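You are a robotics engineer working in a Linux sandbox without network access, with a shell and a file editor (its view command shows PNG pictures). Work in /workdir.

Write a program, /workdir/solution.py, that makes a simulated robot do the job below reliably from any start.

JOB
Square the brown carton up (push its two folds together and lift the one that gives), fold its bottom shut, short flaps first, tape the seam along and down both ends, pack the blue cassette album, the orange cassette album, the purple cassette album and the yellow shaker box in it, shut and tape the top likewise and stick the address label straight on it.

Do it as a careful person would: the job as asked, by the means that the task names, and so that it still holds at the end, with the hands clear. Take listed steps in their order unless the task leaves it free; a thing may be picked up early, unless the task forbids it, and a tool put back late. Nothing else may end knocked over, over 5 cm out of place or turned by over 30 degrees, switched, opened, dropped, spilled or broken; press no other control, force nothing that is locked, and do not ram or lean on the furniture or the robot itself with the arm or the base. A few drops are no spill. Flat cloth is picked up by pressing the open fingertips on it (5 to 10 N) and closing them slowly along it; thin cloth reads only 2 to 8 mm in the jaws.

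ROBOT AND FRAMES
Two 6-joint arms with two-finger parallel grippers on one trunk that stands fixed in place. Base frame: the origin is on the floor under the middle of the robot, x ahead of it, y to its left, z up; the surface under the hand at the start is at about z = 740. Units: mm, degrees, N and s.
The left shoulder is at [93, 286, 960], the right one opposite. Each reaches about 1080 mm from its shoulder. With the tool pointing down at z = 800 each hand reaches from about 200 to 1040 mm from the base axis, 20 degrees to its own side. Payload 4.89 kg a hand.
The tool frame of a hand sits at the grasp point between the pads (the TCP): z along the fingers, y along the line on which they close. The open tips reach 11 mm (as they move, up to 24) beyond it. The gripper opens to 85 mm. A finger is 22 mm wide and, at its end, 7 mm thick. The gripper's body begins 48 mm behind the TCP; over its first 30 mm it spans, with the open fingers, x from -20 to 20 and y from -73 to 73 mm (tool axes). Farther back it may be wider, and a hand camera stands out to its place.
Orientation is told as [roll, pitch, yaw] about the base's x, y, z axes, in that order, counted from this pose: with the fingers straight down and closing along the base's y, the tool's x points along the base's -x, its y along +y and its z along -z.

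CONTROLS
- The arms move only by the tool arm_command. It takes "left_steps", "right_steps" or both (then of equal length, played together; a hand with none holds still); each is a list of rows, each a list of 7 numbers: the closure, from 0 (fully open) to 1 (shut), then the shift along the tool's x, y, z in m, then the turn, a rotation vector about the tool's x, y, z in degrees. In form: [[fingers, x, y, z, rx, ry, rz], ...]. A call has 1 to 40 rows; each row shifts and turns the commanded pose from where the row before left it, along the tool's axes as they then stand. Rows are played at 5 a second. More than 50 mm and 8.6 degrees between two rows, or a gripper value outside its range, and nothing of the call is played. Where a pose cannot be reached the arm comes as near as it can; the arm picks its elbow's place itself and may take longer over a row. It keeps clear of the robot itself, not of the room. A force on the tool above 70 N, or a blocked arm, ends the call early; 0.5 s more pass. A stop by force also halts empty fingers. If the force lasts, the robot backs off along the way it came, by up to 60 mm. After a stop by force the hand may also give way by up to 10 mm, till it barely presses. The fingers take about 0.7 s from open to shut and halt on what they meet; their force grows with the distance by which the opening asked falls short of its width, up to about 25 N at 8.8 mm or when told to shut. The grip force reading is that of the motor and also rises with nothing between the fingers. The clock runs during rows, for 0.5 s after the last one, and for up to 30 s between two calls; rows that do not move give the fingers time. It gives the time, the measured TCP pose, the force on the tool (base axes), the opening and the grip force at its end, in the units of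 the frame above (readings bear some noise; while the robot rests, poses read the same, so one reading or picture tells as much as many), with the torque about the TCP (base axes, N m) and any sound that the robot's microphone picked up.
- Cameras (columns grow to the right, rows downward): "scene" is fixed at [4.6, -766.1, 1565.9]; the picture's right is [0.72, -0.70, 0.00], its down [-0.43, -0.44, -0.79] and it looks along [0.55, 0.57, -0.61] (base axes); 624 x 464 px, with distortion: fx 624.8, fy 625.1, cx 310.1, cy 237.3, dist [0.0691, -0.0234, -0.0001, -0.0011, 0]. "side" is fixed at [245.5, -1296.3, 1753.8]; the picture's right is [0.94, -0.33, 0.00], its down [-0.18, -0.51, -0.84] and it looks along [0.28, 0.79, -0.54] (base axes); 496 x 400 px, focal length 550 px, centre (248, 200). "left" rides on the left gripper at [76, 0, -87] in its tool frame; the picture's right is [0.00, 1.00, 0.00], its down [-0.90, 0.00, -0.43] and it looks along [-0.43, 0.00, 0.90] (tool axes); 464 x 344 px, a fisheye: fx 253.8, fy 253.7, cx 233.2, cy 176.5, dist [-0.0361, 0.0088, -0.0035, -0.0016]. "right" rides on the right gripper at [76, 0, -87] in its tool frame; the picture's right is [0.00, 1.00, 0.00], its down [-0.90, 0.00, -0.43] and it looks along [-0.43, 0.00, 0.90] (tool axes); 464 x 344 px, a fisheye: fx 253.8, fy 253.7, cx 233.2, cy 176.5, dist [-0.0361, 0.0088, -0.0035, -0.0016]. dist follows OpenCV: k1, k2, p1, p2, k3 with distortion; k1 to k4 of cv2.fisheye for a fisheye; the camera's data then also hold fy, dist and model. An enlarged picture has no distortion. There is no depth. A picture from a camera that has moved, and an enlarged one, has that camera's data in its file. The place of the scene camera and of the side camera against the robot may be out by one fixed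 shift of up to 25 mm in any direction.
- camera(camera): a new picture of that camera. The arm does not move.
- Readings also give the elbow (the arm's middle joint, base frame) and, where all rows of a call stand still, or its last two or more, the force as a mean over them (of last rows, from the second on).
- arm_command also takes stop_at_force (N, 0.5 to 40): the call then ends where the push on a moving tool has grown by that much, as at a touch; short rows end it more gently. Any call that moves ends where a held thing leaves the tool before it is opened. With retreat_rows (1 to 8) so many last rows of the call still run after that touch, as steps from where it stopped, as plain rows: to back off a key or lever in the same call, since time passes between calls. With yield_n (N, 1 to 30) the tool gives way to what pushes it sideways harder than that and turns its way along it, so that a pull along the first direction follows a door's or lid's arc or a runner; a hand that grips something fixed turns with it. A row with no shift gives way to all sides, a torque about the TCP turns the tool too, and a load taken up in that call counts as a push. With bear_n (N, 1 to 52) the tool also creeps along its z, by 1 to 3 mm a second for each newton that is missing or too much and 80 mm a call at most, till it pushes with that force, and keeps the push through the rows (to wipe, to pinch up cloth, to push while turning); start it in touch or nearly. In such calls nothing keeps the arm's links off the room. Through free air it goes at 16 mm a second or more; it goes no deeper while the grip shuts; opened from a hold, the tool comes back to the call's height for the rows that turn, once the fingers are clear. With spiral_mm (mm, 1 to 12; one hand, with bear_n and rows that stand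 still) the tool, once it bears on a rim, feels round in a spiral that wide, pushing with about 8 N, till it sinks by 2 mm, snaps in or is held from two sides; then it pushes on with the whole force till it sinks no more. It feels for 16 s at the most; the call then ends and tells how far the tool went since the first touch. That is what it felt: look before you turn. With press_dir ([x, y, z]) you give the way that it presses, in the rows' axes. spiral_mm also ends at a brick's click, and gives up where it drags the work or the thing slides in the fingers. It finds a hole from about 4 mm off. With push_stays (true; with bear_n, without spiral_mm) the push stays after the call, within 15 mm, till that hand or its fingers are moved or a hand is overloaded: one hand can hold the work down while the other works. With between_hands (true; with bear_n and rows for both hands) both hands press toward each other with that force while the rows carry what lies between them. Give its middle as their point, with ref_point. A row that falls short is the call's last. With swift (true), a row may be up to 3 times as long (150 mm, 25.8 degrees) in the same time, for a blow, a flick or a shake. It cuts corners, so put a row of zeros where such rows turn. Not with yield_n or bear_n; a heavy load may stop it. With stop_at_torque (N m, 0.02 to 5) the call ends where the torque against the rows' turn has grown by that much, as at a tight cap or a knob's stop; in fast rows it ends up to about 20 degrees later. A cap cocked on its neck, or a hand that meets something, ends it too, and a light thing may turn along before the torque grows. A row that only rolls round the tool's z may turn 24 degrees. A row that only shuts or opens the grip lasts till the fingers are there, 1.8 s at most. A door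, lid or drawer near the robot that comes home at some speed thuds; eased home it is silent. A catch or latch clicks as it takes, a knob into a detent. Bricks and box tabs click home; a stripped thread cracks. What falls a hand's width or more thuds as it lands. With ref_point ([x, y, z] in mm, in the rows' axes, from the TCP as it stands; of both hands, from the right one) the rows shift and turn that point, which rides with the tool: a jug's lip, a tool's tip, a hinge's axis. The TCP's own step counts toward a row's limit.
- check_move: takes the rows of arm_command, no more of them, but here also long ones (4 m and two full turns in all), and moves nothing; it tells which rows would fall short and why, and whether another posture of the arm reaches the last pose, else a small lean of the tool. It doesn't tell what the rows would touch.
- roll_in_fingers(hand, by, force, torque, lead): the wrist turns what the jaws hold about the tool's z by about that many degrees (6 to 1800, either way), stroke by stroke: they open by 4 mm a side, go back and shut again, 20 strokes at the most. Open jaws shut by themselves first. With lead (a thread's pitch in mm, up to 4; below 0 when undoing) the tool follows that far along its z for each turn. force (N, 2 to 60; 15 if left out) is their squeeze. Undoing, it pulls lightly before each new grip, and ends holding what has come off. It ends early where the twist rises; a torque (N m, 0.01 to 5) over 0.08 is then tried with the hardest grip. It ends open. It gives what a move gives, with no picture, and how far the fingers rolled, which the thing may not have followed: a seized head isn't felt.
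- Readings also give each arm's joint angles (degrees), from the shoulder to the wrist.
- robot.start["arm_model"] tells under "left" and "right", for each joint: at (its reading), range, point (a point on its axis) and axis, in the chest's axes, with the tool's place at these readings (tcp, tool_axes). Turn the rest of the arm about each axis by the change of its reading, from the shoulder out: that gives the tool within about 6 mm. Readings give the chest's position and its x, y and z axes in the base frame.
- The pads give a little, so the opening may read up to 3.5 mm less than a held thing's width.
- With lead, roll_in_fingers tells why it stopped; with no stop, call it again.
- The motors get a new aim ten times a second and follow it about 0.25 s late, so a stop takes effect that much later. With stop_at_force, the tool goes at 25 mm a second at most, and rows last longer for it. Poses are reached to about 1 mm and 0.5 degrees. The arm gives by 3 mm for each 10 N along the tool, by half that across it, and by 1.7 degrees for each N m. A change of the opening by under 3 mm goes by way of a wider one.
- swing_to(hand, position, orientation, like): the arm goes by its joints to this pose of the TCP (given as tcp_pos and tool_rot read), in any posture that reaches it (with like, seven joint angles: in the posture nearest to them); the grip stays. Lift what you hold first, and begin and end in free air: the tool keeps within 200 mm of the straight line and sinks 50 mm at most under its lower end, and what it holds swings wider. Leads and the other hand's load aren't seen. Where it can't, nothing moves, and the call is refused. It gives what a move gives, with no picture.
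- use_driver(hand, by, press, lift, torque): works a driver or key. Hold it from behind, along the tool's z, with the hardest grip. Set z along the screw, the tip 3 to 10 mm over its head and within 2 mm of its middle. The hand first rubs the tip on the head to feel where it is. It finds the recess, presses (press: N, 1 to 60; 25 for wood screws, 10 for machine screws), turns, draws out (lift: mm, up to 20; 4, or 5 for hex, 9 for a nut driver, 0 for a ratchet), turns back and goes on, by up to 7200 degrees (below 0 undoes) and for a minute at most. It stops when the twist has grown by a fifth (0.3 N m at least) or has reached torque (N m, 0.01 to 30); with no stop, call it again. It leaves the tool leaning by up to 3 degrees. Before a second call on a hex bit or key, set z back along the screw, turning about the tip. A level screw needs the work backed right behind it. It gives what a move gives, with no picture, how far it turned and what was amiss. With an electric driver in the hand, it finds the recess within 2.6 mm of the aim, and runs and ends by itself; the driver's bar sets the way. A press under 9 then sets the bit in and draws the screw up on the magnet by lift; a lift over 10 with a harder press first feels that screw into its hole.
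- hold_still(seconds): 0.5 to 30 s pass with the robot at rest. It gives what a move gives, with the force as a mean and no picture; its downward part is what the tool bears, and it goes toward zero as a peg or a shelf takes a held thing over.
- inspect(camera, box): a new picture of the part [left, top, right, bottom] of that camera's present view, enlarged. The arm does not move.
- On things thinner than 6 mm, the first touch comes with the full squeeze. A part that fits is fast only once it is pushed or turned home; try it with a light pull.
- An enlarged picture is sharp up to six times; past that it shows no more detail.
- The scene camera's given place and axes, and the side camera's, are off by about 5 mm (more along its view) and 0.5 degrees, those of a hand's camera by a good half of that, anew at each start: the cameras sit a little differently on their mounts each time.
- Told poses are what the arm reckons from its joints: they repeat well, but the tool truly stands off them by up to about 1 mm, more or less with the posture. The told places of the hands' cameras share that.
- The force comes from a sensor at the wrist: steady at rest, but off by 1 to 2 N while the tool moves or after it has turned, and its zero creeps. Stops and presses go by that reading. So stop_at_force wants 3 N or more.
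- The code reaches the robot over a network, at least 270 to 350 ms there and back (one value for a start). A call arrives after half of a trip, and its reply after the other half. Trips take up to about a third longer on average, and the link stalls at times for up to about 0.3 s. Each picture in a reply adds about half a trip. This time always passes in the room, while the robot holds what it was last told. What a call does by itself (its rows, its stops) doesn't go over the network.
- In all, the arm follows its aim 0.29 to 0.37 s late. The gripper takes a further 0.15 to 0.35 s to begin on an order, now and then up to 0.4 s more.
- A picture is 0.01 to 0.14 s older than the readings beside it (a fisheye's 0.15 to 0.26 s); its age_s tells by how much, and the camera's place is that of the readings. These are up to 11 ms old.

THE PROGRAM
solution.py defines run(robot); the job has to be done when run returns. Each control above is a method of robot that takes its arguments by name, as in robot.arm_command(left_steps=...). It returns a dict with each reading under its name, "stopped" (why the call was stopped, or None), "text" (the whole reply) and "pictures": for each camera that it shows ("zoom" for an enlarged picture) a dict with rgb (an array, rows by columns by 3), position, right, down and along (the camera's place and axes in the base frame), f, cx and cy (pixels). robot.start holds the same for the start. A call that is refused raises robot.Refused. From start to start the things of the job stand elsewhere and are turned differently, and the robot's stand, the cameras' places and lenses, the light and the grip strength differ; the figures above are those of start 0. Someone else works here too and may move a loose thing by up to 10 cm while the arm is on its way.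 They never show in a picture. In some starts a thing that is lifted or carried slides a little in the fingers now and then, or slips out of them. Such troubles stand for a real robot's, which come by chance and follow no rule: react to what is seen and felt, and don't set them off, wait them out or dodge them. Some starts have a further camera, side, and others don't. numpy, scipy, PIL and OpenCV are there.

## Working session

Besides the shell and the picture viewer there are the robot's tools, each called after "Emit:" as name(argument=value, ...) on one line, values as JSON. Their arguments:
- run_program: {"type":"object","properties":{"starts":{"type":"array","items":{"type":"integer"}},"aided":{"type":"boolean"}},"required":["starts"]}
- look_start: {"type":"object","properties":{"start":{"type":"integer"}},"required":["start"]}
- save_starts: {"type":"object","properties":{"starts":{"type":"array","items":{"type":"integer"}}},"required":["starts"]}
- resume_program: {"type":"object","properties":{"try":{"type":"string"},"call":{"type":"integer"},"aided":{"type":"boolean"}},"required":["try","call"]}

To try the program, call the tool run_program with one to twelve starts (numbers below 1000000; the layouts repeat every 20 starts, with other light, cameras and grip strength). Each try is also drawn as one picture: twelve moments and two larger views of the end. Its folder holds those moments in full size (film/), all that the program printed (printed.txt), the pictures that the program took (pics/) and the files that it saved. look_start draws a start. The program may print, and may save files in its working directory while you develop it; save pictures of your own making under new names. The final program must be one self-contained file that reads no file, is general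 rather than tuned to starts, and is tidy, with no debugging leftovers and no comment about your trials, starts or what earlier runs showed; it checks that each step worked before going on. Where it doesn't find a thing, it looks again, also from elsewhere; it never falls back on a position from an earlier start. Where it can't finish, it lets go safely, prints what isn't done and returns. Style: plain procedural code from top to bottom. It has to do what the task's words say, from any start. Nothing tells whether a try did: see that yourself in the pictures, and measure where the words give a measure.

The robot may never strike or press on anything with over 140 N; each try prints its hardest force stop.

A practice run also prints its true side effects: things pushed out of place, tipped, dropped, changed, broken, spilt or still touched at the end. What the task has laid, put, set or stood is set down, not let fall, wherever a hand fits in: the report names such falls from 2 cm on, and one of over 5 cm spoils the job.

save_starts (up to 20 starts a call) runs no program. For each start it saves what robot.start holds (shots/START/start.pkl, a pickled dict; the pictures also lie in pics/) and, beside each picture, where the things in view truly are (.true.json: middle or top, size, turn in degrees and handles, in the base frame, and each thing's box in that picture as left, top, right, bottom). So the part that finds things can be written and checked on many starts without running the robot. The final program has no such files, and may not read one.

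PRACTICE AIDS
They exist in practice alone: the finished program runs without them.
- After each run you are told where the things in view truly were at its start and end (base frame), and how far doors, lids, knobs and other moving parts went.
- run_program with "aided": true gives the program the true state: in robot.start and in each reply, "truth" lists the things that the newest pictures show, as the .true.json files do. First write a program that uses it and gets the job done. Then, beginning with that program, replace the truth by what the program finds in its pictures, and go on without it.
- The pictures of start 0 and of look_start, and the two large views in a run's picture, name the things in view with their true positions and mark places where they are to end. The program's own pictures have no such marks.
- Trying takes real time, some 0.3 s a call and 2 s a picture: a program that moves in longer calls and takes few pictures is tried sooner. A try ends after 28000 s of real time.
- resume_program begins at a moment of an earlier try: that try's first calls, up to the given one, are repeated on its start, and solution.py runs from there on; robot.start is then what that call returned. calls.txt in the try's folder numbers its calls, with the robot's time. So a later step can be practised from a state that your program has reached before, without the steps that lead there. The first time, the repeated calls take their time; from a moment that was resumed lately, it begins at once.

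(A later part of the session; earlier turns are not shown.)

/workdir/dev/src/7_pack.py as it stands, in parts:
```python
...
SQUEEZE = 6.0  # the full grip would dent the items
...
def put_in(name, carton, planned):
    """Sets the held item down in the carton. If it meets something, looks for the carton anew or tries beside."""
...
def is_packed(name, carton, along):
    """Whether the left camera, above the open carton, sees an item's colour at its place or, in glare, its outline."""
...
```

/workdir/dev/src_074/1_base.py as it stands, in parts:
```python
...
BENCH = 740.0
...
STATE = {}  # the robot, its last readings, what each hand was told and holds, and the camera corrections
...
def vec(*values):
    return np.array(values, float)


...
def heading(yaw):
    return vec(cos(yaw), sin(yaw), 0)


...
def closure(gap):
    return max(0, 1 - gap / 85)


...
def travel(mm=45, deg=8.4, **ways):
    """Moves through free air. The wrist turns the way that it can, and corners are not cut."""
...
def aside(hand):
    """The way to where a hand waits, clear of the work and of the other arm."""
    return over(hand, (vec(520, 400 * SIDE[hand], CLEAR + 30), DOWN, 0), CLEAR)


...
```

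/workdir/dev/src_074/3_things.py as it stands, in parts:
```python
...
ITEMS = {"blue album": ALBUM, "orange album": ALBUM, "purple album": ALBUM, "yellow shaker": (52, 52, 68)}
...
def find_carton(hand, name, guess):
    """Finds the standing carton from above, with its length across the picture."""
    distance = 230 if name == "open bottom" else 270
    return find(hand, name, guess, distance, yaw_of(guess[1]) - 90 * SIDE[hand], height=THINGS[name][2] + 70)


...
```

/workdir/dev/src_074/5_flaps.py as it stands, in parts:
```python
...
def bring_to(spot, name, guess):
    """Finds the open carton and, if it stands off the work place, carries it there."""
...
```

```bash
cd /workdir && ls && ls dev dev/src && cat build.sh && cat dev/src/7_pack.py
```

```text
build.sh
dev
mk.sh
mont.py
pics
runs
shots
solution.py
start0
dev:
contrast.py
ed.py
ends.py
env.py
fake.py
final_066.py
final_080.py
flaplib.py
fliplib.py
grasps.py
grid.py
gunlib.py
hues.py
jitter.py
keep.py
kin.py
label_see_attempt.py
labelclear.py
lamp.py
lay.py
lib0.py
margins.py
mkresume.py
moved.py
off.py
packed.py
packed2.py
packlib.py
roomy.py
shifts.py
shutfit.py
slides.sh
src
src_052
src_058
src_064
src_074
stage1.txt
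stage2.txt
stage3.txt
strips.py
sum.sh
trace.txt
twists.py
wrap.py

dev/src:
1_base.py
2_vision.py
3_things.py
4_square.py
5_flaps.py
6_tape.py
7_pack.py
8_label.py
9_run.py
#!/bin/bash
# build.sh final | dev | resume RUN CALL  (code on stdin)
cd /workdir; cat dev/src/*.py > solution.py
[ "$1" != final ] && cat dev/wrap.py >> solution.py
[ "$1" = resume ] && python3 -c "
import pickle,base64,sys
def __getattr__(n):
    if n.startswith('__'): raise AttributeError(n)
    return type(n,(),{})
s=pickle.load(open('runs/$2/snap.pkl','rb')); k=max(k for k in s if k<=$3); line,loc,st=s[k]
code=sys.stdin.read()
if k!=$3: code='STATE[\"aim\"]={h:pose(h) for h in SIDE}\n'+code
print('SNAPN=$3\nSNAP=%r\nCODE=%r'%(base64.b64encode(pickle.dumps(s[k])),code))" >> solution.py
python3 -c "import ast;ast.parse(open('solution.py').read())"
# ---------------------------------------------------------------- turning over and packing

PACKING = {"blue album": -87, "orange album": 87, "purple album": 27, "yellow shaker": -34}  # places along the carton
SQUEEZE = 6.0  # the full grip would dent the items


def turn_over(carton, goal):
    """Squeezes the long walls between the fingertips of both hands and turns the carton upright."""
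    start, end = at_height(carton[0], BENCH + FLAP + WALL / 2), at_height(goal[0], BENCH + 50)
    high = at_height((start + end) / 2, BENCH + 250)

    def hands(middle, t, pitch, roll, gap):
        turn, ways = rot(across(t), -roll), {}
        edge = 11 * np.clip(pitch / 3, -1, 1)
        for hand, side in SIDE.items():
            out = -across(t) * side
            R = frame(-out * cos(pitch) - Z * sin(pitch), x=out * sin(pitch) - Z * cos(pitch))
            touch = out * (WIDTH / 2 + CARD + gap) + Z * (edge - 25)
            ways[hand] = (middle + turn @ (touch - R @ vec(-edge, 0, 11)), turn @ R, 0)
        return ways

    def on_the_way(stage):
        first, last = start + Z * 30, end + Z * 30
        path = np.array([first, 0.4 * first + 0.6 * high, high, high, high, 0.4 * last + 0.6 * high, last])
        *middle, pitch, roll = (np.interp(stage, range(7), values) for values in
                                (*path.T, (55, 30, 12, 0, -12, -30, -50), (0, 12, 45, 90, 135, 168, 180)))
        return hands(vec(*middle), unit(carton[1] + (goal[1] - carton[1]) * stage / 6), pitch, roll, gap)

    travel(**{hand: over(hand, way, BENCH + 260) for hand, way in hands(start, carton[1], 55, 0, 25).items()})
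    move(**hands(start, carton[1], 55, 0, 12), mm=4)
    tare(*SIDE)
    for gap in (-3, -4, -5.5, -7):
        move(**hands(start, carton[1], 55, 0, gap), mm=8)
        squeeze = (force("right") - force("left")) @ across(carton[1]) / 2
        if squeeze > 7:
            break
    require(squeeze > 5, "the carton is not between the hands")
    move(**on_the_way(0), mm=10)
    move(**both([on_the_way(stage) for stage in np.linspace(0, 6, 37)[1:]]), mm=30, deg=8.4)
    move(**both([hands(end, goal[1], -50, 180, opened) for opened in (gap, gap, 25)]), mm=6)
    move(**{hand: shifted(way, Z * 200) for hand, way in hands(end, goal[1], -50, 180, 60).items()})


def item_grasp(name):
    """The tool's position and axes from the middle of an item's foot, with x along it."""
    top = Z * ITEMS[name][2]
    if "album" in name:
        R = frame(lean(-X, 25)[:, 2], x=X)
        return top + vec(20, 0, -24) - R[:, 2] * 22.5, R
    return top - Z * 5, lean(X, 0)


def inward_lean(carton, point):
    """The turn by which a hand in the open carton leans away from the flap at the nearer end."""
    along = (point - carton[0]) @ carton[1] * within(point, carton, LENGTH, WIDTH)
    return rot(across(carton[1]), np.interp(along, [-87, -40, 40, 87], [15, 0, 0, -15]))


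def easiest(grasps):
    """The left hand's grasp that keeps the arm on its own side. Far out it leans a little, to reach."""
    options = []
    for p, R in grasps:
        for slant in range(-12, 13, 3):
            leaned = rot(across(R[:, 1]), slant) @ R
            reach = wrist("left", p, leaned)
            cost = np.linalg.norm(reach + R[:, 0] * 40 - vec(560, 400, 0)) + 10 * abs(slant)
            cost += 10 * max(0, np.linalg.norm(reach) - REACH - 10) + 1000 * (tilt_and_yaw("left", p, leaned)[2] < 5)
            options.append((cost, (p, leaned)))
    return min(options, key=lambda option: option[0])[1]


def find_item(name, guess):
    """Finds an item, upright or else fallen. Gives its name as it lies, and its place."""
    for lying in (name, name + FALLEN):
        with suppress(Missing):
            return lying, find("left", lying, guess, 320 - ITEMS[lying][2], height=BENCH + 250)
    raise Missing(f"the {name} was not found")


def roll_upright(name):
    """The right hand takes a flat album by its end, rolls it upright and gives it back to the left."""
    middle, axes = vec(600, 60, CLEAR), rot(Z, -90)

    def from_above(lying):
        point, R = item_grasp(lying)
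        return middle + axes @ point - Z * ITEMS[lying][2] / 2, axes @ R

    def by_the_end(roll, back=0):
        return middle + rot(Y, roll) @ vec(0, -57 - back, -8), rot(Y, roll) @ frame(Y, x=Z)

    travel(left=over("left", from_above(name + FALLEN), CLEAR), right=by_the_end(90, 120), mm=35)
    move(right=by_the_end(90) + (closure(65),), mm=10)
    require(take(ALBUM[1], "right", squeeze=SQUEEZE - 1), f"the {name} could not be handed over")
    let_go(85, "left")
    move(left=shifted(aim("left"), Z * 80))
    move(right=by_the_end(0))
    move(left=from_above(name) + (closure(65),), mm=10)
    require(take(ALBUM[1], "left", squeeze=SQUEEZE), f"the {name} could not be handed back")
    let_go(65, "right")
    travel(right=[by_the_end(0, 120), aside("right")[-1]])


def pick_item(name, guess, carton):
    """Finds an item and lifts it with the left hand. Gives its name as it is then held."""
    for again in range(4):
        before, (lying, guess) = again and guess, find_item(name, guess)
        (point, R), width = item_grasp(lying), ITEMS[lying][1]
        turns = [rot(Z, yaw_of(guess[1]) + turn) for turn in range(0, 360, THINGS[lying][3])]
        foot, tilt = at_height(guess[0], TRAY), inward_lean(carton, guess[0])
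        p, R = easiest([(foot + turn @ point, tilt @ turn @ R) for turn in turns])
        above = at_height(p, BENCH + 210), R, closure(width + 20)
        travel(left=over("left", above, BENCH + 210))
        if (not move(left=(p + Z * 45, R), mm=5, stop_at_force=6) and is_still_there("left", lying, guess, before)
                and not move(left=(p, R), mm=5, stop_at_force=6)):
            if take(width, "left", squeeze=SQUEEZE):
                inward = X * np.clip(850 - p[0], -100, 0)
                move(left=[(p - R[:, 2] * 20, R), (p + Z * 90 + inward / 8, R),
                           (at_height(p + inward, BENCH + 285), R)])
                if "album" in name and lying != name:
                    roll_upright(name)
                    return name
                return lying
            let_go(width + 20, "left")
        move(left=above)
    raise RuntimeError(f"the {name} could not be gripped")


def place_item(name, carton, along):
    """Lowers the held item onto the carton's floor and lets go. False if it meets something before."""
    (point, R), width = item_grasp(name), ITEMS[name][1]
    t, w = carton[1], across(carton[1])
    foot = at_height(carton[0], TRAY) + t * along
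    tilt = inward_lean(carton, foot)
    axes = tilt @ rot(Z, yaw_of(w if "album" in name else t))
    if "album" in name:
        corner = -t * width / 2 * np.sign(along)
        foot = foot + w * 10 + corner - tilt @ corner
    down, up = (foot + axes @ point, axes @ R), tilt @ Z
    travel(left=shifted(down, up * 215), mm=35)
    if not move(left=shifted(down, up * 14), mm=5, stop_at_force=4):
        move(left=shifted(down, -up * 6), mm=2.5, stop_at_force=3)
    on_floor = (pose("left")[0] - down[0]) @ up < 32
    if on_floor:
        let_go(width + 7, "left")
    move(left=[shifted(aim("left"), up * 25), shifted(down, up * 215)], mm=25)
    return on_floor


def put_in(name, carton, planned):
    """Sets the held item down in the carton. If it meets something, looks for the carton anew or tries beside."""
    for along in np.clip(planned + vec(0, 0, 7, -7, 14, -14), min(PACKING.values()), max(PACKING.values())):
        if place_item(name, carton, along):
            return carton, along
        travel(left=(aside("left")[-1][0], None))
        carton = find_carton("right", "open top", carton)
        travel(right=aside("right"))
    raise RuntimeError(f"the {name} does not go into the carton")


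def is_packed(name, carton, along):
    """Whether the left camera, above the open carton, sees an item's colour at its place or, in glare, its outline."""
    colour, outline, height, _ = THINGS[name]
    t, w = carton[1], across(carton[1])
    top = at_height(carton[0], height + 2) + t * along + w * 10 * ("album" in name)
    pic = picture("left")
    return (sample(pic, likeness(pic, colour), level_grid(top, 12, 2))[0].mean() > 0.15
            or best_fit([pic], outline, (top, w), (0, -10, 10, -20), (0, -8, 8))[1] > 0.77)


def pack(spot, places):
    """Puts the items in side by side. One that slips or ends up off its place is fetched again."""
    carton = bring_to(spot, "open top", spot)
    for name, planned in PACKING.items():
        for _ in range(5):
            try:
                lying = pick_item(name, places[name], carton)
                carton, along = put_in(lying, carton, planned)
            except Slipped:
                lying, along = name, planned
            places[name] = aim("left")[0], X
            carton = bring_to(spot, "open top", carton)
            if is_packed(lying, carton, along):
                break
        else:
            raise RuntimeError(f"the {name} could not be put into the carton")
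    return carton
```

```bash
cd /workdir && cat dev/mkresume.py && cat dev/src/9_run.py && cat dev/src/8*.py
```

```text
"""mkresume.py RUN CALL GRIP_LEFT GRIP_RIGHT < code : resume build for a run of a final build (no snap.pkl)"""
import sys,pickle,base64; sys.path.insert(0,'/workdir/dev')
from twists import *
run='/workdir/runs/'+sys.argv[1]; STATE['mount']={h:np.zeros(6) for h in SIDE}
calibrate([load(f) for f in sorted(glob.glob(run+'/pics/*t.png'))[2:12]])
st=dict(heard='',aim={},holding={},grip=dict(left=float(sys.argv[3]),right=float(sys.argv[4])),mount=STATE['mount'])
src=''.join(open(f).read() for f in sorted(glob.glob('/workdir/dev/src/*.py'))+['/workdir/dev/wrap.py'])
open('/workdir/solution.py','w').write(src+'SNAPN=%s\nSNAP=%r\nCODE=%r\n'%(sys.argv[2],base64.b64encode(pickle.dumps((0,{},st))),'take_bearings(*SIDE)\n'+sys.stdin.read()))
# ---------------------------------------------------------------- the job

STEPS = ("square the carton up", "fold the bottom shut", "tape the bottom", "pack the four things",
         "fold the top shut", "tape the top", "stick the label on")


def do_job(to_do):
    """Takes the steps in their order and strikes each off the list once it has worked."""
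    places, bench = survey()
    spot = work_place(bench)
    carton = square_up(places["flat carton"], places["label"], bench)
    carton = stand_up(carton, vec(np.clip(bench[2] + 195, 510, 600), spot[0][1], BENCH))
    to_do.pop(0)
    carton = shut("bottom", spot, carton)
    to_do.pop(0)
    carton = tape("bottom", carton, places)
    to_do.pop(0)
    turn_over(carton, spot)
    carton = pack(spot, places)
    to_do.pop(0)
    carton = shut("top", spot, carton)
    to_do.pop(0)
    carton = tape("top", carton, places)
    to_do.pop(0)
    put_label_on(carton, places["label"])
    to_do.pop(0)


def run(robot):
    STATE.update(robot=robot, readings=robot.start, heard="", aim={}, holding={}, zero={},
                 grip=dict.fromkeys(SIDE, 0), mount={hand: np.zeros(6) for hand in SIDE})
    take_bearings(*SIDE)
    to_do = list(STEPS)
    try:
        do_job(to_do)
    except (RuntimeError, robot.Refused) as trouble:
        print(f"Stopped: {trouble}. Not done: {', '.join(to_do)}.")
    try:
        clear_hands()
    except (RuntimeError, robot.Refused) as trouble:
        print(f"The hands could not be taken clear: {trouble}.")
# ---------------------------------------------------------------- the label

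THIRD = 38.0  # of the label's length; it bends between its thirds


def label_spot(carton):
    """On a long flap, and so far toward the robot that the wrist which lays the label stays off the feeder."""
    return shifted(carton, carton[1] * 25 + across(carton[1]) * 38)


def label_axes(direction, slope, skew):
    """Along and normal to the label's raised end, and the axes of the tool that pinches it."""
    tilt = rot(across(direction), slope)
    return tilt @ direction, tilt @ Z, frame(tilt @ rot(Z, skew) @ direction, y=tilt @ Z)


def pick_label(guess, skew):
    """Raises the label's free end with the lower finger, pinches it and draws the label off the feeder."""
    for again in range(4):
        before, guess = again and guess, find("right", "label", guess, 220, turn=60, height=BENCH + 200)
        middle, direction = guess
        along, normal, R = label_axes(direction, 50, skew)
        side = across(direction)

        def at_end(slope, gap=34):
            end = middle - direction * THIRD / 2 - rot(side, slope) @ direction * THIRD
            return end + along * 12 - side * 14 - R[:, 2] * 24 + normal * gap / 2, R, closure(gap)

        travel(right=over("right", shifted(at_end(0), Z * 40 - direction * 20), BENCH + 220), mm=30)
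        approach = [shifted(at_end(-2), -direction * 20), at_end(-2)]
        if is_still_there("right", "label", guess, before) and not move(right=approach, mm=5, stop_at_force=5):
            # The shutting fingers bend it the rest of the way, before it can spring off the feeder.
            move(right=[at_end(12), at_end(25), shifted(at_end(25), -along * 2.5)], mm=3)
            grip(right=1)
            move(right=shifted(aim("right"), -along * 40), mm=4)
        move(right=shifted(aim("right"), Z * 90), mm=10)
        if 0.15 < opening("right") < 2:
            return
    raise RuntimeError("the label could not be gripped")


def label_twist(far_end, t):
    """The label may twist in the pinch. Looks down on its far end to see by how many degrees."""
    pic = look(left=viewpoint("left", far_end, 280, yaw_of(t) - 90, 0.1 * t))[0]

    def sharpness(twist):
        patch = far_end + level_grid(5 * X, 28, 0.5) @ rot(Z, yaw_of(t) + twist).T
        return np.square(np.diff(sample(pic, pic["smooth"], patch)[0].mean(1), axis=0)).sum()

    return max(np.arange(-12, 12.1, 0.5), key=sharpness)


def stick_label(carton, skew):
    """Lays the label's far end on the carton's top, turns it straight and presses each third of it down."""
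    middle, t = label_spot(carton)
    w, turn = across(t), 0
    along, normal, R = label_axes(-t, 75, skew)
    tips = on_flap(middle - Z * CARD / 2, -t, frame(lean(-t - w, 30)[:, 2], x=-t), SHUT_TIPS)

    def holding(far_slope, middle_slope, gap=0):
        bend = (rot(-w, far_slope) + rot(-w, middle_slope)) @ t * THIRD - t * THIRD / 2 + Z
        offset = bend - along * 26 + w * 14 - R[:, 2] * 24 + normal * gap / 2
        return middle - t * THIRD + rot(Z, turn) @ offset, rot(Z, turn) @ R, closure(gap)

    start, above = aim("right")[0], shifted(holding(78, 77), Z * 25)
    travel(right=[(vec(max(start[0], 560), start[1], BENCH + 250), None),
                  (at_height(carton[0] + vec(20, -135, 0), BENCH + 250), R), above], mm=25)
    move(right=[holding(*slopes) for slopes in ((78, 77), (78, 77), (60, 72), (40, 64), (20, 55), (0, 45))], mm=5)
    for _ in range(3):
        twist = label_twist(middle - t * 1.5 * THIRD, t)
        if abs(twist) < 1:
            break
        turn = np.clip(turn - twist, -10, 6)
        move(right=holding(0, 45), mm=3, deg=2)
    travel(left=over("left", tips(90, -THIRD, 20), BENCH + 200))
    hold_down(tips(90, -THIRD), 7)
    move(right=[holding(0, 45, gap) for gap in (4, 8, 12, 16, 16, 16)])
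    move(right=shifted(aim("right"), -along * 30 - normal * 3), mm=3)
    move(right=shifted(aim("right"), Z * 60 - R[:, 2] * 40 - Y * 50), mm=15)
    for spot in (0, THIRD):
        move(left=tips(90, spot - THIRD, 12), mm=6)
        hold_down(tips(90, spot), 7)
    travel(left=tips(90, THIRD, 100), right=aside("right"))


def put_label_on(carton, guess):
    """Fetches the label, sticks it on and looks whether it sits straight."""
    skew = np.interp(guess[0][0], [405, 430], [74, 70])  # close to the robot the wrist has to stay off the arm
    travel(left=aside("left"))
    pick_label(guess, skew)
    carton = find_carton("left", "shut top", carton)
    stick_label(carton, skew)
    carton = find_carton("left", "shut top", carton)
    stuck = find_carton("left", "stuck label", label_spot(carton))
    require(within(stuck[0], carton, 124, 90) and abs(stuck[1] @ carton[1]) > cos(6),
            "the label is not straight on the carton")
```

```bash
cd /workdir && cat dev/wrap.py && cat dev/src/1_base.py && sed -n 222,245p runs/080_start144/calls.txt | cut -c1-200
```

```text
# ---------------------------------------------------------------- dev only
import sys, pickle, traceback, base64, copy
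np.set_printoptions(precision=1, suppress=True, linewidth=200)
DEV = dict(n=0, log=[], T={}, snap={}, line=0)
def LOG(*a): DEV['log'].append(' '.join(str(x) for x in a))
def small(loc):
    out = {}
    for k, v in loc.items():
        try:
            if k not in ('robot', 'bench', 'pics', 'pic') and len(pickle.dumps(v)) < 5000: out[k] = copy.deepcopy(v)
        except Exception: pass
    return out
def where():
    f = sys._getframe(2); out = []; loc = {}
    while f:
        n = f.f_code.co_name
        if n in (JOB, 'run', '<module>'):
            loc.update(small(f.f_locals))
            if f.f_lineno != DEV['line']: DEV['line'] = f.f_lineno; LOG('== after call', DEV['n'], 'line', f.f_lineno, out[-1:])
            break
        if n not in ('move', 'travel', 'look', 'picture', 'grip', '<listcomp>', 'g'): out.append('%s:%d' % (n, f.f_lineno)); loc.update(small(f.f_locals))
        f = f.f_back
    DEV['snap'][DEV['n']] = (DEV['line'], loc, small({k: v for k, v in STATE.items() if k != 'readings'}))
    return '<'.join(out[:2])
_call = call
def call(control, **k):
    w = where(); q0 = {h: STATE['readings'][h + '_joint angles'] for h in SIDE}; r = _call(control, **k); DEV['n'] += 1
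    if control == 'arm_command': DEV.setdefault('trace', []).append((DEV['n'], w, q0, k, r['stopped']))
    if control == 'camera':
        for t in r.get('truth') or []: DEV['T'][t['name']] = dict(t, n=DEV['n'])
    if control == 'arm_command':
        LOG(DEV['n'], '%.0fs' % r['clock'], w, *['%s%s F%s o%.1f g%.0f' % (h[0], np.int32(np.round(r[h + '_tcp_pos'])), vec(*r[h + '_force']), opening(h), r[h + '_grasp_force']) for h in SIDE if h + '_steps' in k],
            *[l[:150] for l in r['text'].splitlines() if re.match('heard|stopped|.*out of reach', l)])
    elif control == 'camera': LOG(DEV['n'], 'pic', k['camera'], w)
    return r
def true_place(name):
    T = {k: t for k, t in DEV['T'].items() if t['n'] > DEV['n'] - 2 or DEV['n'] < 25}; c = lambda n: vec(*T[n]['centre']); B = 'brown carton'
    if name == 'flat carton': return c(B) + 77 * heading(T[B]['yaw']), T[B]['yaw']
    if name == 'opened carton': return c(B + ' back wall'), T[B]['yaw']
    if name == 'tape gun': return vec(*T['red tape gun']['handles'][0]), T['red tape gun']['yaw']
    if 'label' in name: return c('address label'), T['address label']['yaw'] + 90
    if name[:4] in ('open', 'shut'):
        a, b = (B + ' left wall', B + ' right wall') if B + ' left wall' in T and B + ' right wall' in T else (B, B + ' back wall')
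        return (c(a) + c(b)) / 2, T[B]['yaw'] if B in T else yaw_of(c(a) - c(b))
    n = [k for k in T if k.startswith(name.split()[0]) and 'plug' not in k][0]; return c(n), T[n]['yaw']
def spy(name, report):
    f = globals()[name]
    def g(*a, **k):
        r = f(*a, **k)
        try: report(r, *a)
        except Exception as e: LOG('   spy', name, repr(e))
        return r
    globals()[name] = g
spy('search', lambda r, *a: DEV.update(score=r[1])); spy('fit', lambda r, *a: DEV.update(share=r[1], last=r[0]))
def keep(kind, pics, *a): DEV.setdefault('keep', []).append((DEV['n'], kind, [{k: v for k, v in p.items() if k != 'smooth'} for p in pics], a, STATE['mount'], {h: pose(h) for h in SIDE}, {k: t for k, t in DEV['T'].items() if t['n'] > DEV['n'] - 2}))
spy('picture', lambda r, *a: DEV.update(pic=r))
def rep_locate(r, pics, name, *a):
    keep(sys._getframe(2).f_code.co_name, pics, name, *a)
    p = r or DEV['last']; err = ''
    try: c, y = true_place(name); err = 'err %s %.1f' % ((p[0] - c)[:2], wrap(yaw_of(p[1]) - y, 90))
    except (KeyError, IndexError): pass
    ang = ' '.join('%s%.0f' % (''.join(w[0] for w in n.split()[2:4]), t['now']) for n, t in sorted(DEV['T'].items()) if 'now' in t and t['n'] > DEV['n'] - 2) if THINGS[name][0] == 'brown' and name[0] != 'f' else ''
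    LOG('   LOC', name, 'ok' if r else 'NONE', p[0][:2], '%.1f s%.2f q%.2f' % (yaw_of(p[1]), DEV['score'], DEV['share']), err, ang)
spy('locate', rep_locate)
def rep_grasp(r):
    keep('grasp', [DEV['pic']])
    s = 'None'
    if r: s = '%s tau %.1f' % (r[0], np.degrees(np.arctan2(r[1][0, 2], -r[1][2, 2])))
    g = DEV['T'].get('red tape gun')
    if g:
        p, R = pose('right'); h = R.T @ (vec(*g['handles'][0]) - p); d = R.T @ (vec(*g['centre']) - p) - h; tau = np.arctan2(d[2], d[0])
        s += ' true u %.1f w %.1f tau %.1f' % (-h @ vec(np.cos(tau), 0, np.sin(tau)), -h @ vec(np.sin(tau), 0, -np.cos(tau)), np.degrees(tau))
    LOG('   GRASP', s)
spy('stroke', lambda r, *a: LOG('   STROKE %.1f' % r)); spy('see_grasp', rep_grasp); spy('calibrate', lambda *a: LOG('   MOUNT', STATE['mount'])); spy('map_bench', lambda r, *a: cv2.imwrite('bench.png', np.uint8(np.clip(r[1] * 4 + 60 * (r[1] > 0), 0, 255))))
for _n in [n for n in globals() if n.startswith('is_') or n in ('roomy_place', 'work_place')]: spy(_n, lambda r, *a, n=_n: LOG('   ' + n.upper(), r))
JOB = 'do_job' if 'do_job' in globals() else 'run'
_run = run
_job = do_job
def do_job_(to_do):
    try: _job(to_do)
    except Exception as e:
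        print('FAIL after call', DEV['n'], ['%s:%d' % (f.name, f.lineno) for f in traceback.extract_tb(e.__traceback__)][1:]); raise
do_job = do_job_
spy('is_packed', lambda r, *a: keep('packed', [DEV['pic']], *a))
def run(robot):
    try:
        if 'SNAP' in globals():
            line, loc, st = pickle.loads(base64.b64decode(SNAP)); STATE['zero'] = {h: vec(0, 0, 1) for h in SIDE}; STATE.update(st, robot=robot, readings=robot.start); DEV['n'] = SNAPN
            globals().update({k: v for k, v in loc.items() if k not in globals()}); exec(CODE, globals(), loc)
        else: _run(robot)
    except Exception as e:
        print('FAIL after call', DEV['n'], repr(e)[:200], ['%s:%d' % (f.name, f.lineno) for f in traceback.extract_tb(e.__traceback__)][1:])
    print('calls', DEV['n'], 'clock', STATE['readings'].get('clock'))
    pickle.dump(DEV.get('trace'), open('trace.pkl', 'wb')); open('log.txt', 'w').write('\n'.join(DEV['log']) + '\n'); pickle.dump(DEV['snap'], open('snap.pkl', 'wb')); pickle.dump([(*k[:2], [{a: None if a == 'rgb' else b for a, b in dict(p, sum=int(p['rgb'].sum())).items()} for p in k[2]], *k[3:]) for k in DEV.get('keep', [])], open('keep.pkl', 'wb'))
spy('label_twist', lambda r, *a: LOG('   TWIST %.1f' % r))
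"""Builds, packs, tapes and labels a carton with two arms.

Units are mm, degrees and N, in the base frame. A hand's waypoint is (position, axes) or
(position, axes, closure), where None keeps the present value. The place of a thing is
(point, direction). For the carton, t runs along its seam toward the left arm and
w = Z x t runs across it toward the right arm.
"""
import re
from contextlib import suppress

import cv2
import numpy as np
from scipy.optimize import least_squares
from scipy.spatial.transform import Rotation

X, Y, Z = np.eye(3)
SIDE = {"left": 1, "right": -1}
DOWN = np.diag([-1.0, 1.0, -1.0])  # tool axes with the fingers straight down
BENCH = 740.0
CLEAR = BENCH + 320  # the fingers pass over everything at this height
SHOULDER = {hand: np.array([60.0, 420 * side, 960]) for hand, side in SIDE.items()}
REACH = 880  # of the wrist from the shoulder, with the elbow still bent
STATE = {}  # the robot, its last readings, what each hand was told and holds, and the camera corrections


class Slipped(RuntimeError):
    """What a hand should hold is not in its fingers."""


class Missing(RuntimeError):
    """A thing is not seen from any side."""


# ---------------------------------------------------------------- geometry

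def vec(*values):
    return np.array(values, float)


def unit(v):
    return v / np.linalg.norm(v, axis=-1, keepdims=True)


def sin(degrees):
    return np.sin(np.radians(degrees))


def cos(degrees):
    return np.cos(np.radians(degrees))


def rot(axis, degrees):
    return Rotation.from_rotvec(unit(axis) * np.radians(degrees)).as_matrix()


def heading(yaw):
    return vec(cos(yaw), sin(yaw), 0)


def yaw_of(direction):
    return np.degrees(np.arctan2(direction[1], direction[0]))


def wrap(angle, period=360):
    return (angle + period / 2) % period - period / 2


def across(direction):
    return np.cross(Z, direction)


def at_height(point, z):
    return vec(point[0], point[1], z)


def frame(z, x=None, y=None):
    """Tool axes with the fingers along z and x (or y) as near as can be to the one given."""
    z = unit(z)
    y = unit(np.cross(z, x) if y is None else y - z * (y @ z))
    return np.column_stack([np.cross(y, z), y, z])


def lean(toward, degrees):
    """Tool axes with the fingers down, and wrist and camera leaning toward a direction."""
    return frame(-Z * cos(degrees) - unit(toward) * sin(degrees), x=toward)


def shifted(waypoint, by):
    return (waypoint[0] + by,) + waypoint[1:]


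def closure(gap):
    return max(0, 1 - gap / 85)


def require(condition, trouble):
    if not condition:
        raise RuntimeError(trouble)


# ---------------------------------------------------------------- moving the arms

def call(control, **arguments):
    reply = getattr(STATE["robot"], control)(**arguments)
    if control != "camera":
        STATE["readings"] = reply
    STATE["heard"] += " ".join(re.findall(r"heard: (.*)", reply["text"])) + " "
    return reply


def pose(hand):
    readings = STATE["readings"]
    turn = Rotation.from_euler("xyz", readings[hand + "_tool_rot"], degrees=True)
    return vec(*readings[hand + "_tcp_pos"]), turn.as_matrix() @ DOWN


def tare(*hands):
    STATE["zero"].update({hand: vec(*STATE["readings"][hand + "_force"]) for hand in hands})


def force(hand):
    """The force on a hand since it was last tared."""
    return vec(*STATE["readings"][hand + "_force"]) - STATE["zero"][hand]


def opening(hand):
    return STATE["readings"][hand + "_opening"]


def aim(hand):
    """The pose that the hand was last told to take."""
    return STATE["aim"][hand]


def take_bearings(*hands):
    """Rows are relative, so small errors add up. Hands at rest in free air count on from their readings."""
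    STATE["aim"].update({hand: pose(hand) for hand in hands})


def plan_rows(ways, mm, deg):
    """Cuts the hands' waypoints into equally many steps of at most mm and deg."""
    steps = {hand: [aim(hand) + (STATE["grip"][hand],)] for hand in ways}
    for k in range(max(map(len, ways.values()))):
        legs, count = {}, 1
        for hand, way in ways.items():
            p, R, grip = steps[hand][-1]
            goal = way[min(k, len(way) - 1)]
            shift = np.zeros(3) if goal[0] is None else goal[0] - p
            turn = np.zeros(3) if goal[1] is None else Rotation.from_matrix(R.T @ goal[1]).as_rotvec()
            legs[hand] = p, R, shift, turn, goal[2] if len(goal) > 2 else grip
            length = max(np.linalg.norm(shift) / mm, np.degrees(np.linalg.norm(turn)) / deg)
            count = max(count, int(np.ceil(length - 1e-6)))
        for hand, (p, R, shift, turn, grip) in legs.items():
            for share in np.arange(1, count + 1) / count:
                steps[hand].append((p + shift * share, R @ Rotation.from_rotvec(turn * share).as_matrix(), grip))
    return steps


def row(a, b):
    shift = a[1].T @ (b[0] - a[0]) / 1000
    turn = np.degrees(Rotation.from_matrix(a[1].T @ b[1]).as_rotvec())
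    return [float(v) for v in (b[2], *shift, *turn)]


def move(left=None, right=None, mm=30, deg=7, **options):
    """Moves the hands together through their waypoints. Tells whether stop_at_force ended it."""
    ways = {hand: [way] if isinstance(way, tuple) else way
            for hand, way in (("left", left), ("right", right)) if way is not None}
    steps = plan_rows(ways, mm, deg)
    total = len(next(iter(steps.values()))) - 1
    for first in range(0, total, 40):
        last = min(first + 40, total)
        rows = {hand + "_steps": [row(s[i], s[i + 1]) for i in range(first, last)] for hand, s in steps.items()}
        reply = call("arm_command", **rows, **options)
        for hand, s in steps.items():
            STATE["aim"][hand] = pose(hand) if reply["stopped"] else s[last][:2]
            STATE["grip"][hand] = s[last][2]
        for hand, least in STATE["holding"].items():
            if opening(hand) < least:
                del STATE["holding"][hand]
                raise Slipped(f"the {hand} hand lost what it held")
        parted = re.search(r"row (\d+) .*the held thing left", reply["stopped"] or "")
        if parted:
            # Fingers that only touched something have come off it: go on with the rest.
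            rest = min(total, first + int(parted[1]) + 1)
            return move(**{hand: s[rest:] for hand, s in steps.items()}, mm=48, deg=8.5, **options)
        if reply["stopped"]:
            require("as was asked" in reply["stopped"], reply["stopped"])
            return True
        if "out of reach" in reply["text"] or any(np.linalg.norm(pose(hand)[0] - aim(hand)[0]) > 25 for hand in steps):
            take_bearings(*steps)
            raise RuntimeError("an arm fell short of its aim")
    return False


def wrist(hand, p, R):
    """Where the wrist is, from the shoulder."""
    return p - 242 * R[:, 2] - SHOULDER[hand]


def tilt_and_yaw(hand, p, R):
    """Splits tool axes into a tilt and a yaw. Also tells how much farther the wrist could then turn."""
    axis = np.cross(-Z, R[:, 2])
    size = np.linalg.norm(axis)
    tilt = axis / max(size, 1e-9) * np.arctan2(size, -R[2, 2])
    reach = wrist(hand, p, R)[:2]
    middle = yaw_of(reach) + SIDE[hand] * np.degrees(np.arcsin(min(1, 127 / np.linalg.norm(reach))))
    turn = wrap(yaw_of(Rotation.from_rotvec(-tilt).as_matrix() @ R @ DOWN @ X) - middle)
    return tilt, middle + turn, 172 - abs(turn)


def travel(mm=45, deg=8.4, **ways):
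    """Moves through free air. The wrist turns the way that it can, and corners are not cut."""
    routes = {}
    for hand, way in ways.items():
        p, R = aim(hand)
        routes[hand] = []
        for goal in [way] if isinstance(way, tuple) else way:
            p2, R2 = p if goal[0] is None else goal[0], R if goal[1] is None else goal[1]
            (tilt, yaw, _), (tilt2, yaw2, _) = tilt_and_yaw(hand, p, R), tilt_and_yaw(hand, p2, R2)
            for share in (1 / 3, 2 / 3, 1, 1):
                tilted = Rotation.from_rotvec(tilt + (tilt2 - tilt) * share).as_matrix()
                axes = tilted @ rot(Z, yaw + (yaw2 - yaw) * share) @ DOWN
                routes[hand].append((p + (p2 - p) * share, axes) + goal[2:])
            p, R = p2, R2
    move(**routes, mm=mm, deg=deg)
    take_bearings(*ways)


def over(hand, goal, height):
    """The way to a waypoint that crosses at a given height or above."""
    start = aim(hand)[0]
    return [(at_height(start, max(start[2], height)), None),
            (at_height(goal[0], max(goal[0][2], height)),) + goal[1:], goal]


def aside(hand):
    """The way to where a hand waits, clear of the work and of the other arm."""
    return over(hand, (vec(520, 400 * SIDE[hand], CLEAR + 30), DOWN, 0), CLEAR)


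def both(pairs):
    """Turns a list of {hand: waypoint} into {hand: list of waypoints}."""
    return {hand: [pair[hand] for pair in pairs] for hand in SIDE}


def grip(**closures):
    move(**{hand: (None, None, value) for hand, value in closures.items()})


def take(width, *hands, squeeze=None):
    """Shuts the hands, or only to a squeeze (mm) short of a width. Tells whether each then holds that width."""
    squeeze = squeeze or width
    grip(**dict.fromkeys(hands, closure(width - squeeze)))
    held = all(-min(3.5, 0.6 * squeeze) < opening(hand) - width < min(3.5, width / 2) for hand in hands)
    if held:
        STATE["holding"].update(dict.fromkeys(hands, width - 0.7 * squeeze))
    return held


def let_go(gap, *hands):
    for hand in hands:
        STATE["holding"].pop(hand, None)
    grip(**dict.fromkeys(hands, closure(gap)))


def clear_hands():
    """Sets down whatever the hands still hold, opens them and takes them away from the work."""
    take_bearings(*SIDE)
    holding = list(STATE["holding"])
    STATE["holding"].clear()
    if holding:
        move(**{hand: (at_height(aim(hand)[0], BENCH + 20), None) for hand in holding}, mm=10, stop_at_force=8)
    for hand in SIDE:
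        let_go(opening(hand) + 30, hand)
    travel(**{hand: aside(hand) for hand in SIDE})


def press(newtons, *hands):
    """Lowers tared hands that are in touch, or nearly, till each bears that force."""
    for _ in range(8):
        lacking = {hand: newtons - force(hand)[2] for hand in hands}
        if max(lacking.values()) < 0.2 * newtons:
            return
        move(**{hand: shifted(aim(hand), -Z * np.clip(lack / 4, 0, 2.5)) for hand, lack in lacking.items()})
    raise RuntimeError("the fingers found nothing to press on")


222 577.0 s camera
223 579.9 s arm_command
224 581.6 s arm_command
225 584.3 s arm_command
226 587.8 s arm_command
227 594.9 s arm_command
228 597.0 s arm_command
229 600.5 s arm_command
230 606.2 s arm_command
231 607.5 s hold_still
232 607.9 s camera
233 614.0 s arm_command
234 618.1 s arm_command
235 625.1 s arm_command
236 627.2 s arm_command
237 630.8 s arm_command
238 636.6 s arm_command
239 638.0 s hold_still
240 638.3 s camera
241 644.4 s arm_command
242 648.5 s arm_command
243 655.5 s arm_command
244 657.7 s arm_command
245 661.2 s arm_command
```

```bash
cd /workdir && python3 dev/mkresume.py 080_start144 232 0.46 0 <<'EOF'
STATE['holding']['left']=ITEMS['yellow shaker'][1]-0.7*SQUEEZE
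STATE['grip']['left']=closure(ITEMS['yellow shaker'][1]-SQUEEZE)
carton=(vec(632,12,BENCH),heading(151))
carton=find_carton('right','open top',carton)
travel(right=aside('right'))
carton,along=put_in('yellow shaker',carton,-34)
print('along',along)
carton=bring_to((vec(632,12,BENCH),heading(152)),'open top',carton)
print(is_packed('yellow shaker',carton,along))
EOF
grep -n "def bring_to" -A32 dev/src/*.py | cut -c1-150
```

```text
dev/src/5_flaps.py:70:def bring_to(spot, name, guess):
dev/src/5_flaps.py-71-    """Finds the open carton and, if it stands off the work place, carries it there."""
dev/src/5_flaps.py-72-    for _ in range(4):
dev/src/5_flaps.py-73-        travel(right=aside("right"))
dev/src/5_flaps.py-74-        carton = find_carton("left", name, guess)
dev/src/5_flaps.py-75-        if apart(carton, spot) < 20 and carton[1] @ spot[1] > cos(5):
dev/src/5_flaps.py-76-            return carton
dev/src/5_flaps.py-77-        try:
dev/src/5_flaps.py-78-            carry_by_flaps(carton, spot, THINGS[name][2])
dev/src/5_flaps.py-79-        except Slipped:
dev/src/5_flaps.py-80-            clear_hands()
dev/src/5_flaps.py-81-        guess = spot
dev/src/5_flaps.py-82-    raise RuntimeError("the carton does not stay at the work place")
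dev/src/5_flaps.py-83-
dev/src/5_flaps.py-84-
dev/src/5_flaps.py-85-def shut(end, spot, guess):
dev/src/5_flaps.py-86-    """Shuts the carton's bottom or top, whichever is up. Gives the place of the shut face."""
dev/src/5_flaps.py-87-    carton = bring_to(spot, "open " + end, guess)
dev/src/5_flaps.py-88-    fold_flaps(carton)
dev/src/5_flaps.py-89-    return find_carton("right", "held " + end, carton)
dev/src/5_flaps.py-90-
dev/src/5_flaps.py-91-
```

Emit:
resume_program(try="080_start144", call=232)

```text
start 144: the program ran to its end; ended at 711 s after 30 calls; force stops 0; side effects: none; picture: runs/084_start144/film.png
truly, at the start (base frame, mm): brown carton middle [628.0, 69.0, 742.0], turned -94.0 degrees; blue cassette album middle [639.0, 325.0, 780.0], turned -83.0 degrees; brown carton inside top [586.0, 72.0, 821.0], turned -94.0 degrees; orange cassette album middle [712.0, 336.0, 780.0], turned -81.0 degrees; purple cassette album middle [785.0, 348.0, 780.0], turned -79.0 degrees; yellow shaker box middle [563.0, 303.0, 778.0], turned -77.0 degrees; address label middle [559.0, -272.0, 819.0], turned -92.0 degrees; brown carton back bottom flap middle [530.0, -80.0, 751.0], turned to 0.0 degrees (shut 90.0, open 0.0); brown carton back wall middle [617.0, -85.0, 751.0], turned to 178.0 degrees (shut 90.0, open 0.0); label feeder middle [585.0, -273.0, 781.0], turned -92.0 degrees; brown carton back top flap middle [705.0, -91.0, 751.0], turned to 0.0 degrees (shut 90.0, open 0.0); order tray middle [678.0, 331.0, 746.0], turned -81.0 degrees; brown carton front bottom flap middle [540.0, 75.0, 742.0], turned to 0.0 degrees (shut 90.0, open 0.0); brown carton left bottom flap middle [547.0, 112.0, 748.0], turned to 0.0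 degrees (shut 90.0, open 0.0); brown carton left wall middle [630.0, 107.0, 748.0], turned to 2.0 degrees (shut 90.0, open 0.0); brown carton front top flap middle [715.0, 63.0, 742.0], turned to 0.0 degrees (shut 90.0, open 0.0)
truly, at the end (base frame, mm): brown carton middle [594.0, -58.0, 790.0], turned 151.0 degrees; blue cassette album middle [688.0, -40.0, 783.0], turned -122.0 degrees; brown carton inside top [632.0, 12.0, 748.0], turned 151.0 degrees; orange cassette album middle [548.0, 45.0, 783.0], turned -118.0 degrees; purple cassette album middle [602.0, 16.0, 782.0], turned -119.0 degrees; yellow shaker box middle [652.0, 2.0, 780.0], turned -29.0 degrees; address label middle [559.0, -272.0, 819.0], turned -92.0 degrees; brown carton back top flap middle [665.0, 85.0, 877.0], turned to -1.5 degrees (shut 90.0, open 0.0); brown carton front top flap middle [594.0, -57.0, 877.0], turned to 0.8 degrees (shut 90.0, open 0.0); brown carton right top flap middle [526.0, 70.0, 874.0], turned to -1.1 degrees (shut 90.0, open 0.0); brown carton left top flap middle [732.0, -43.0, 874.0], turned to 0.2 degrees (shut 90.0, open 0.0); brown carton back wall middle [665.0, 84.0, 790.0], turned to 92.4 degrees (shut 90.0, open 0.0); brown carton right wall middle [527.0, 69.0, 790.0], turned to 87.6 degrees (shut 90.0, open 0.0); brown carton left wall middle [732.0, -43.0, 790.0], turned to 87.6 degrees (shut 90.0, open 0.0); label feeder middle [585.0, -273.0, 781.0], turned -92.0 degrees; brown carton back bottom flap middle [646.0, 50.0, 742.0], turned to 90.0 degrees (shut 90.0, open 0.0)
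truly, parts that move: brown carton back bottom flap turns from 90 (shut) to 0 (open) degrees: 0 at the start, -1.5 to 90.3 on the way, 90 at the end; brown carton back wall turns from 90 (shut) to 0 (open) degrees: 178 at the start, 54.2 to 178 on the way, 92.4 at the end; brown carton back top flap turns from 90 (shut) to 0 (open) degrees: 0 at the start, -2.2 to 2.2 on the way, -1.5 at the end; brown carton front bottom flap turns from 90 (shut) to 0 (open) degrees: 0 at the start, -6.4 to 90.3 on the way, 90 at the end; brown carton left bottom flap turns from 90 (shut) to 0 (open) degrees: 0 at the start, 0 to 90.3 on the way, 89.7 at the end; brown carton left wall turns from 90 (shut) to 0 (open) degrees: 2 at the start, 2 to 125.8 on the way, 87.6 at the end; brown carton front top flap turns from 90 (shut) to 0 (open) degrees: 0 at the start, 0 to 3.3 on the way, 0.8 at the end; brown carton left top flap turns from 90 (shut) to 0 (open) degrees: 0 at the start, 0 to 0.2 on the way, 0.2 at the end
along -27.0
True
calls 262 clock 709.1
```

```bash
cd /workdir && ./build.sh final && grep -c -E "dev only|pickle|truth" solution.py; awk 'length>120' solution.py; wc -l solution.py; cp solution.py dev/final_085.py; python3 -m pyflakes solution.py 2>&1 | head
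```

```text
0
1451 solution.py
python3.13: No module named pyflakes
```

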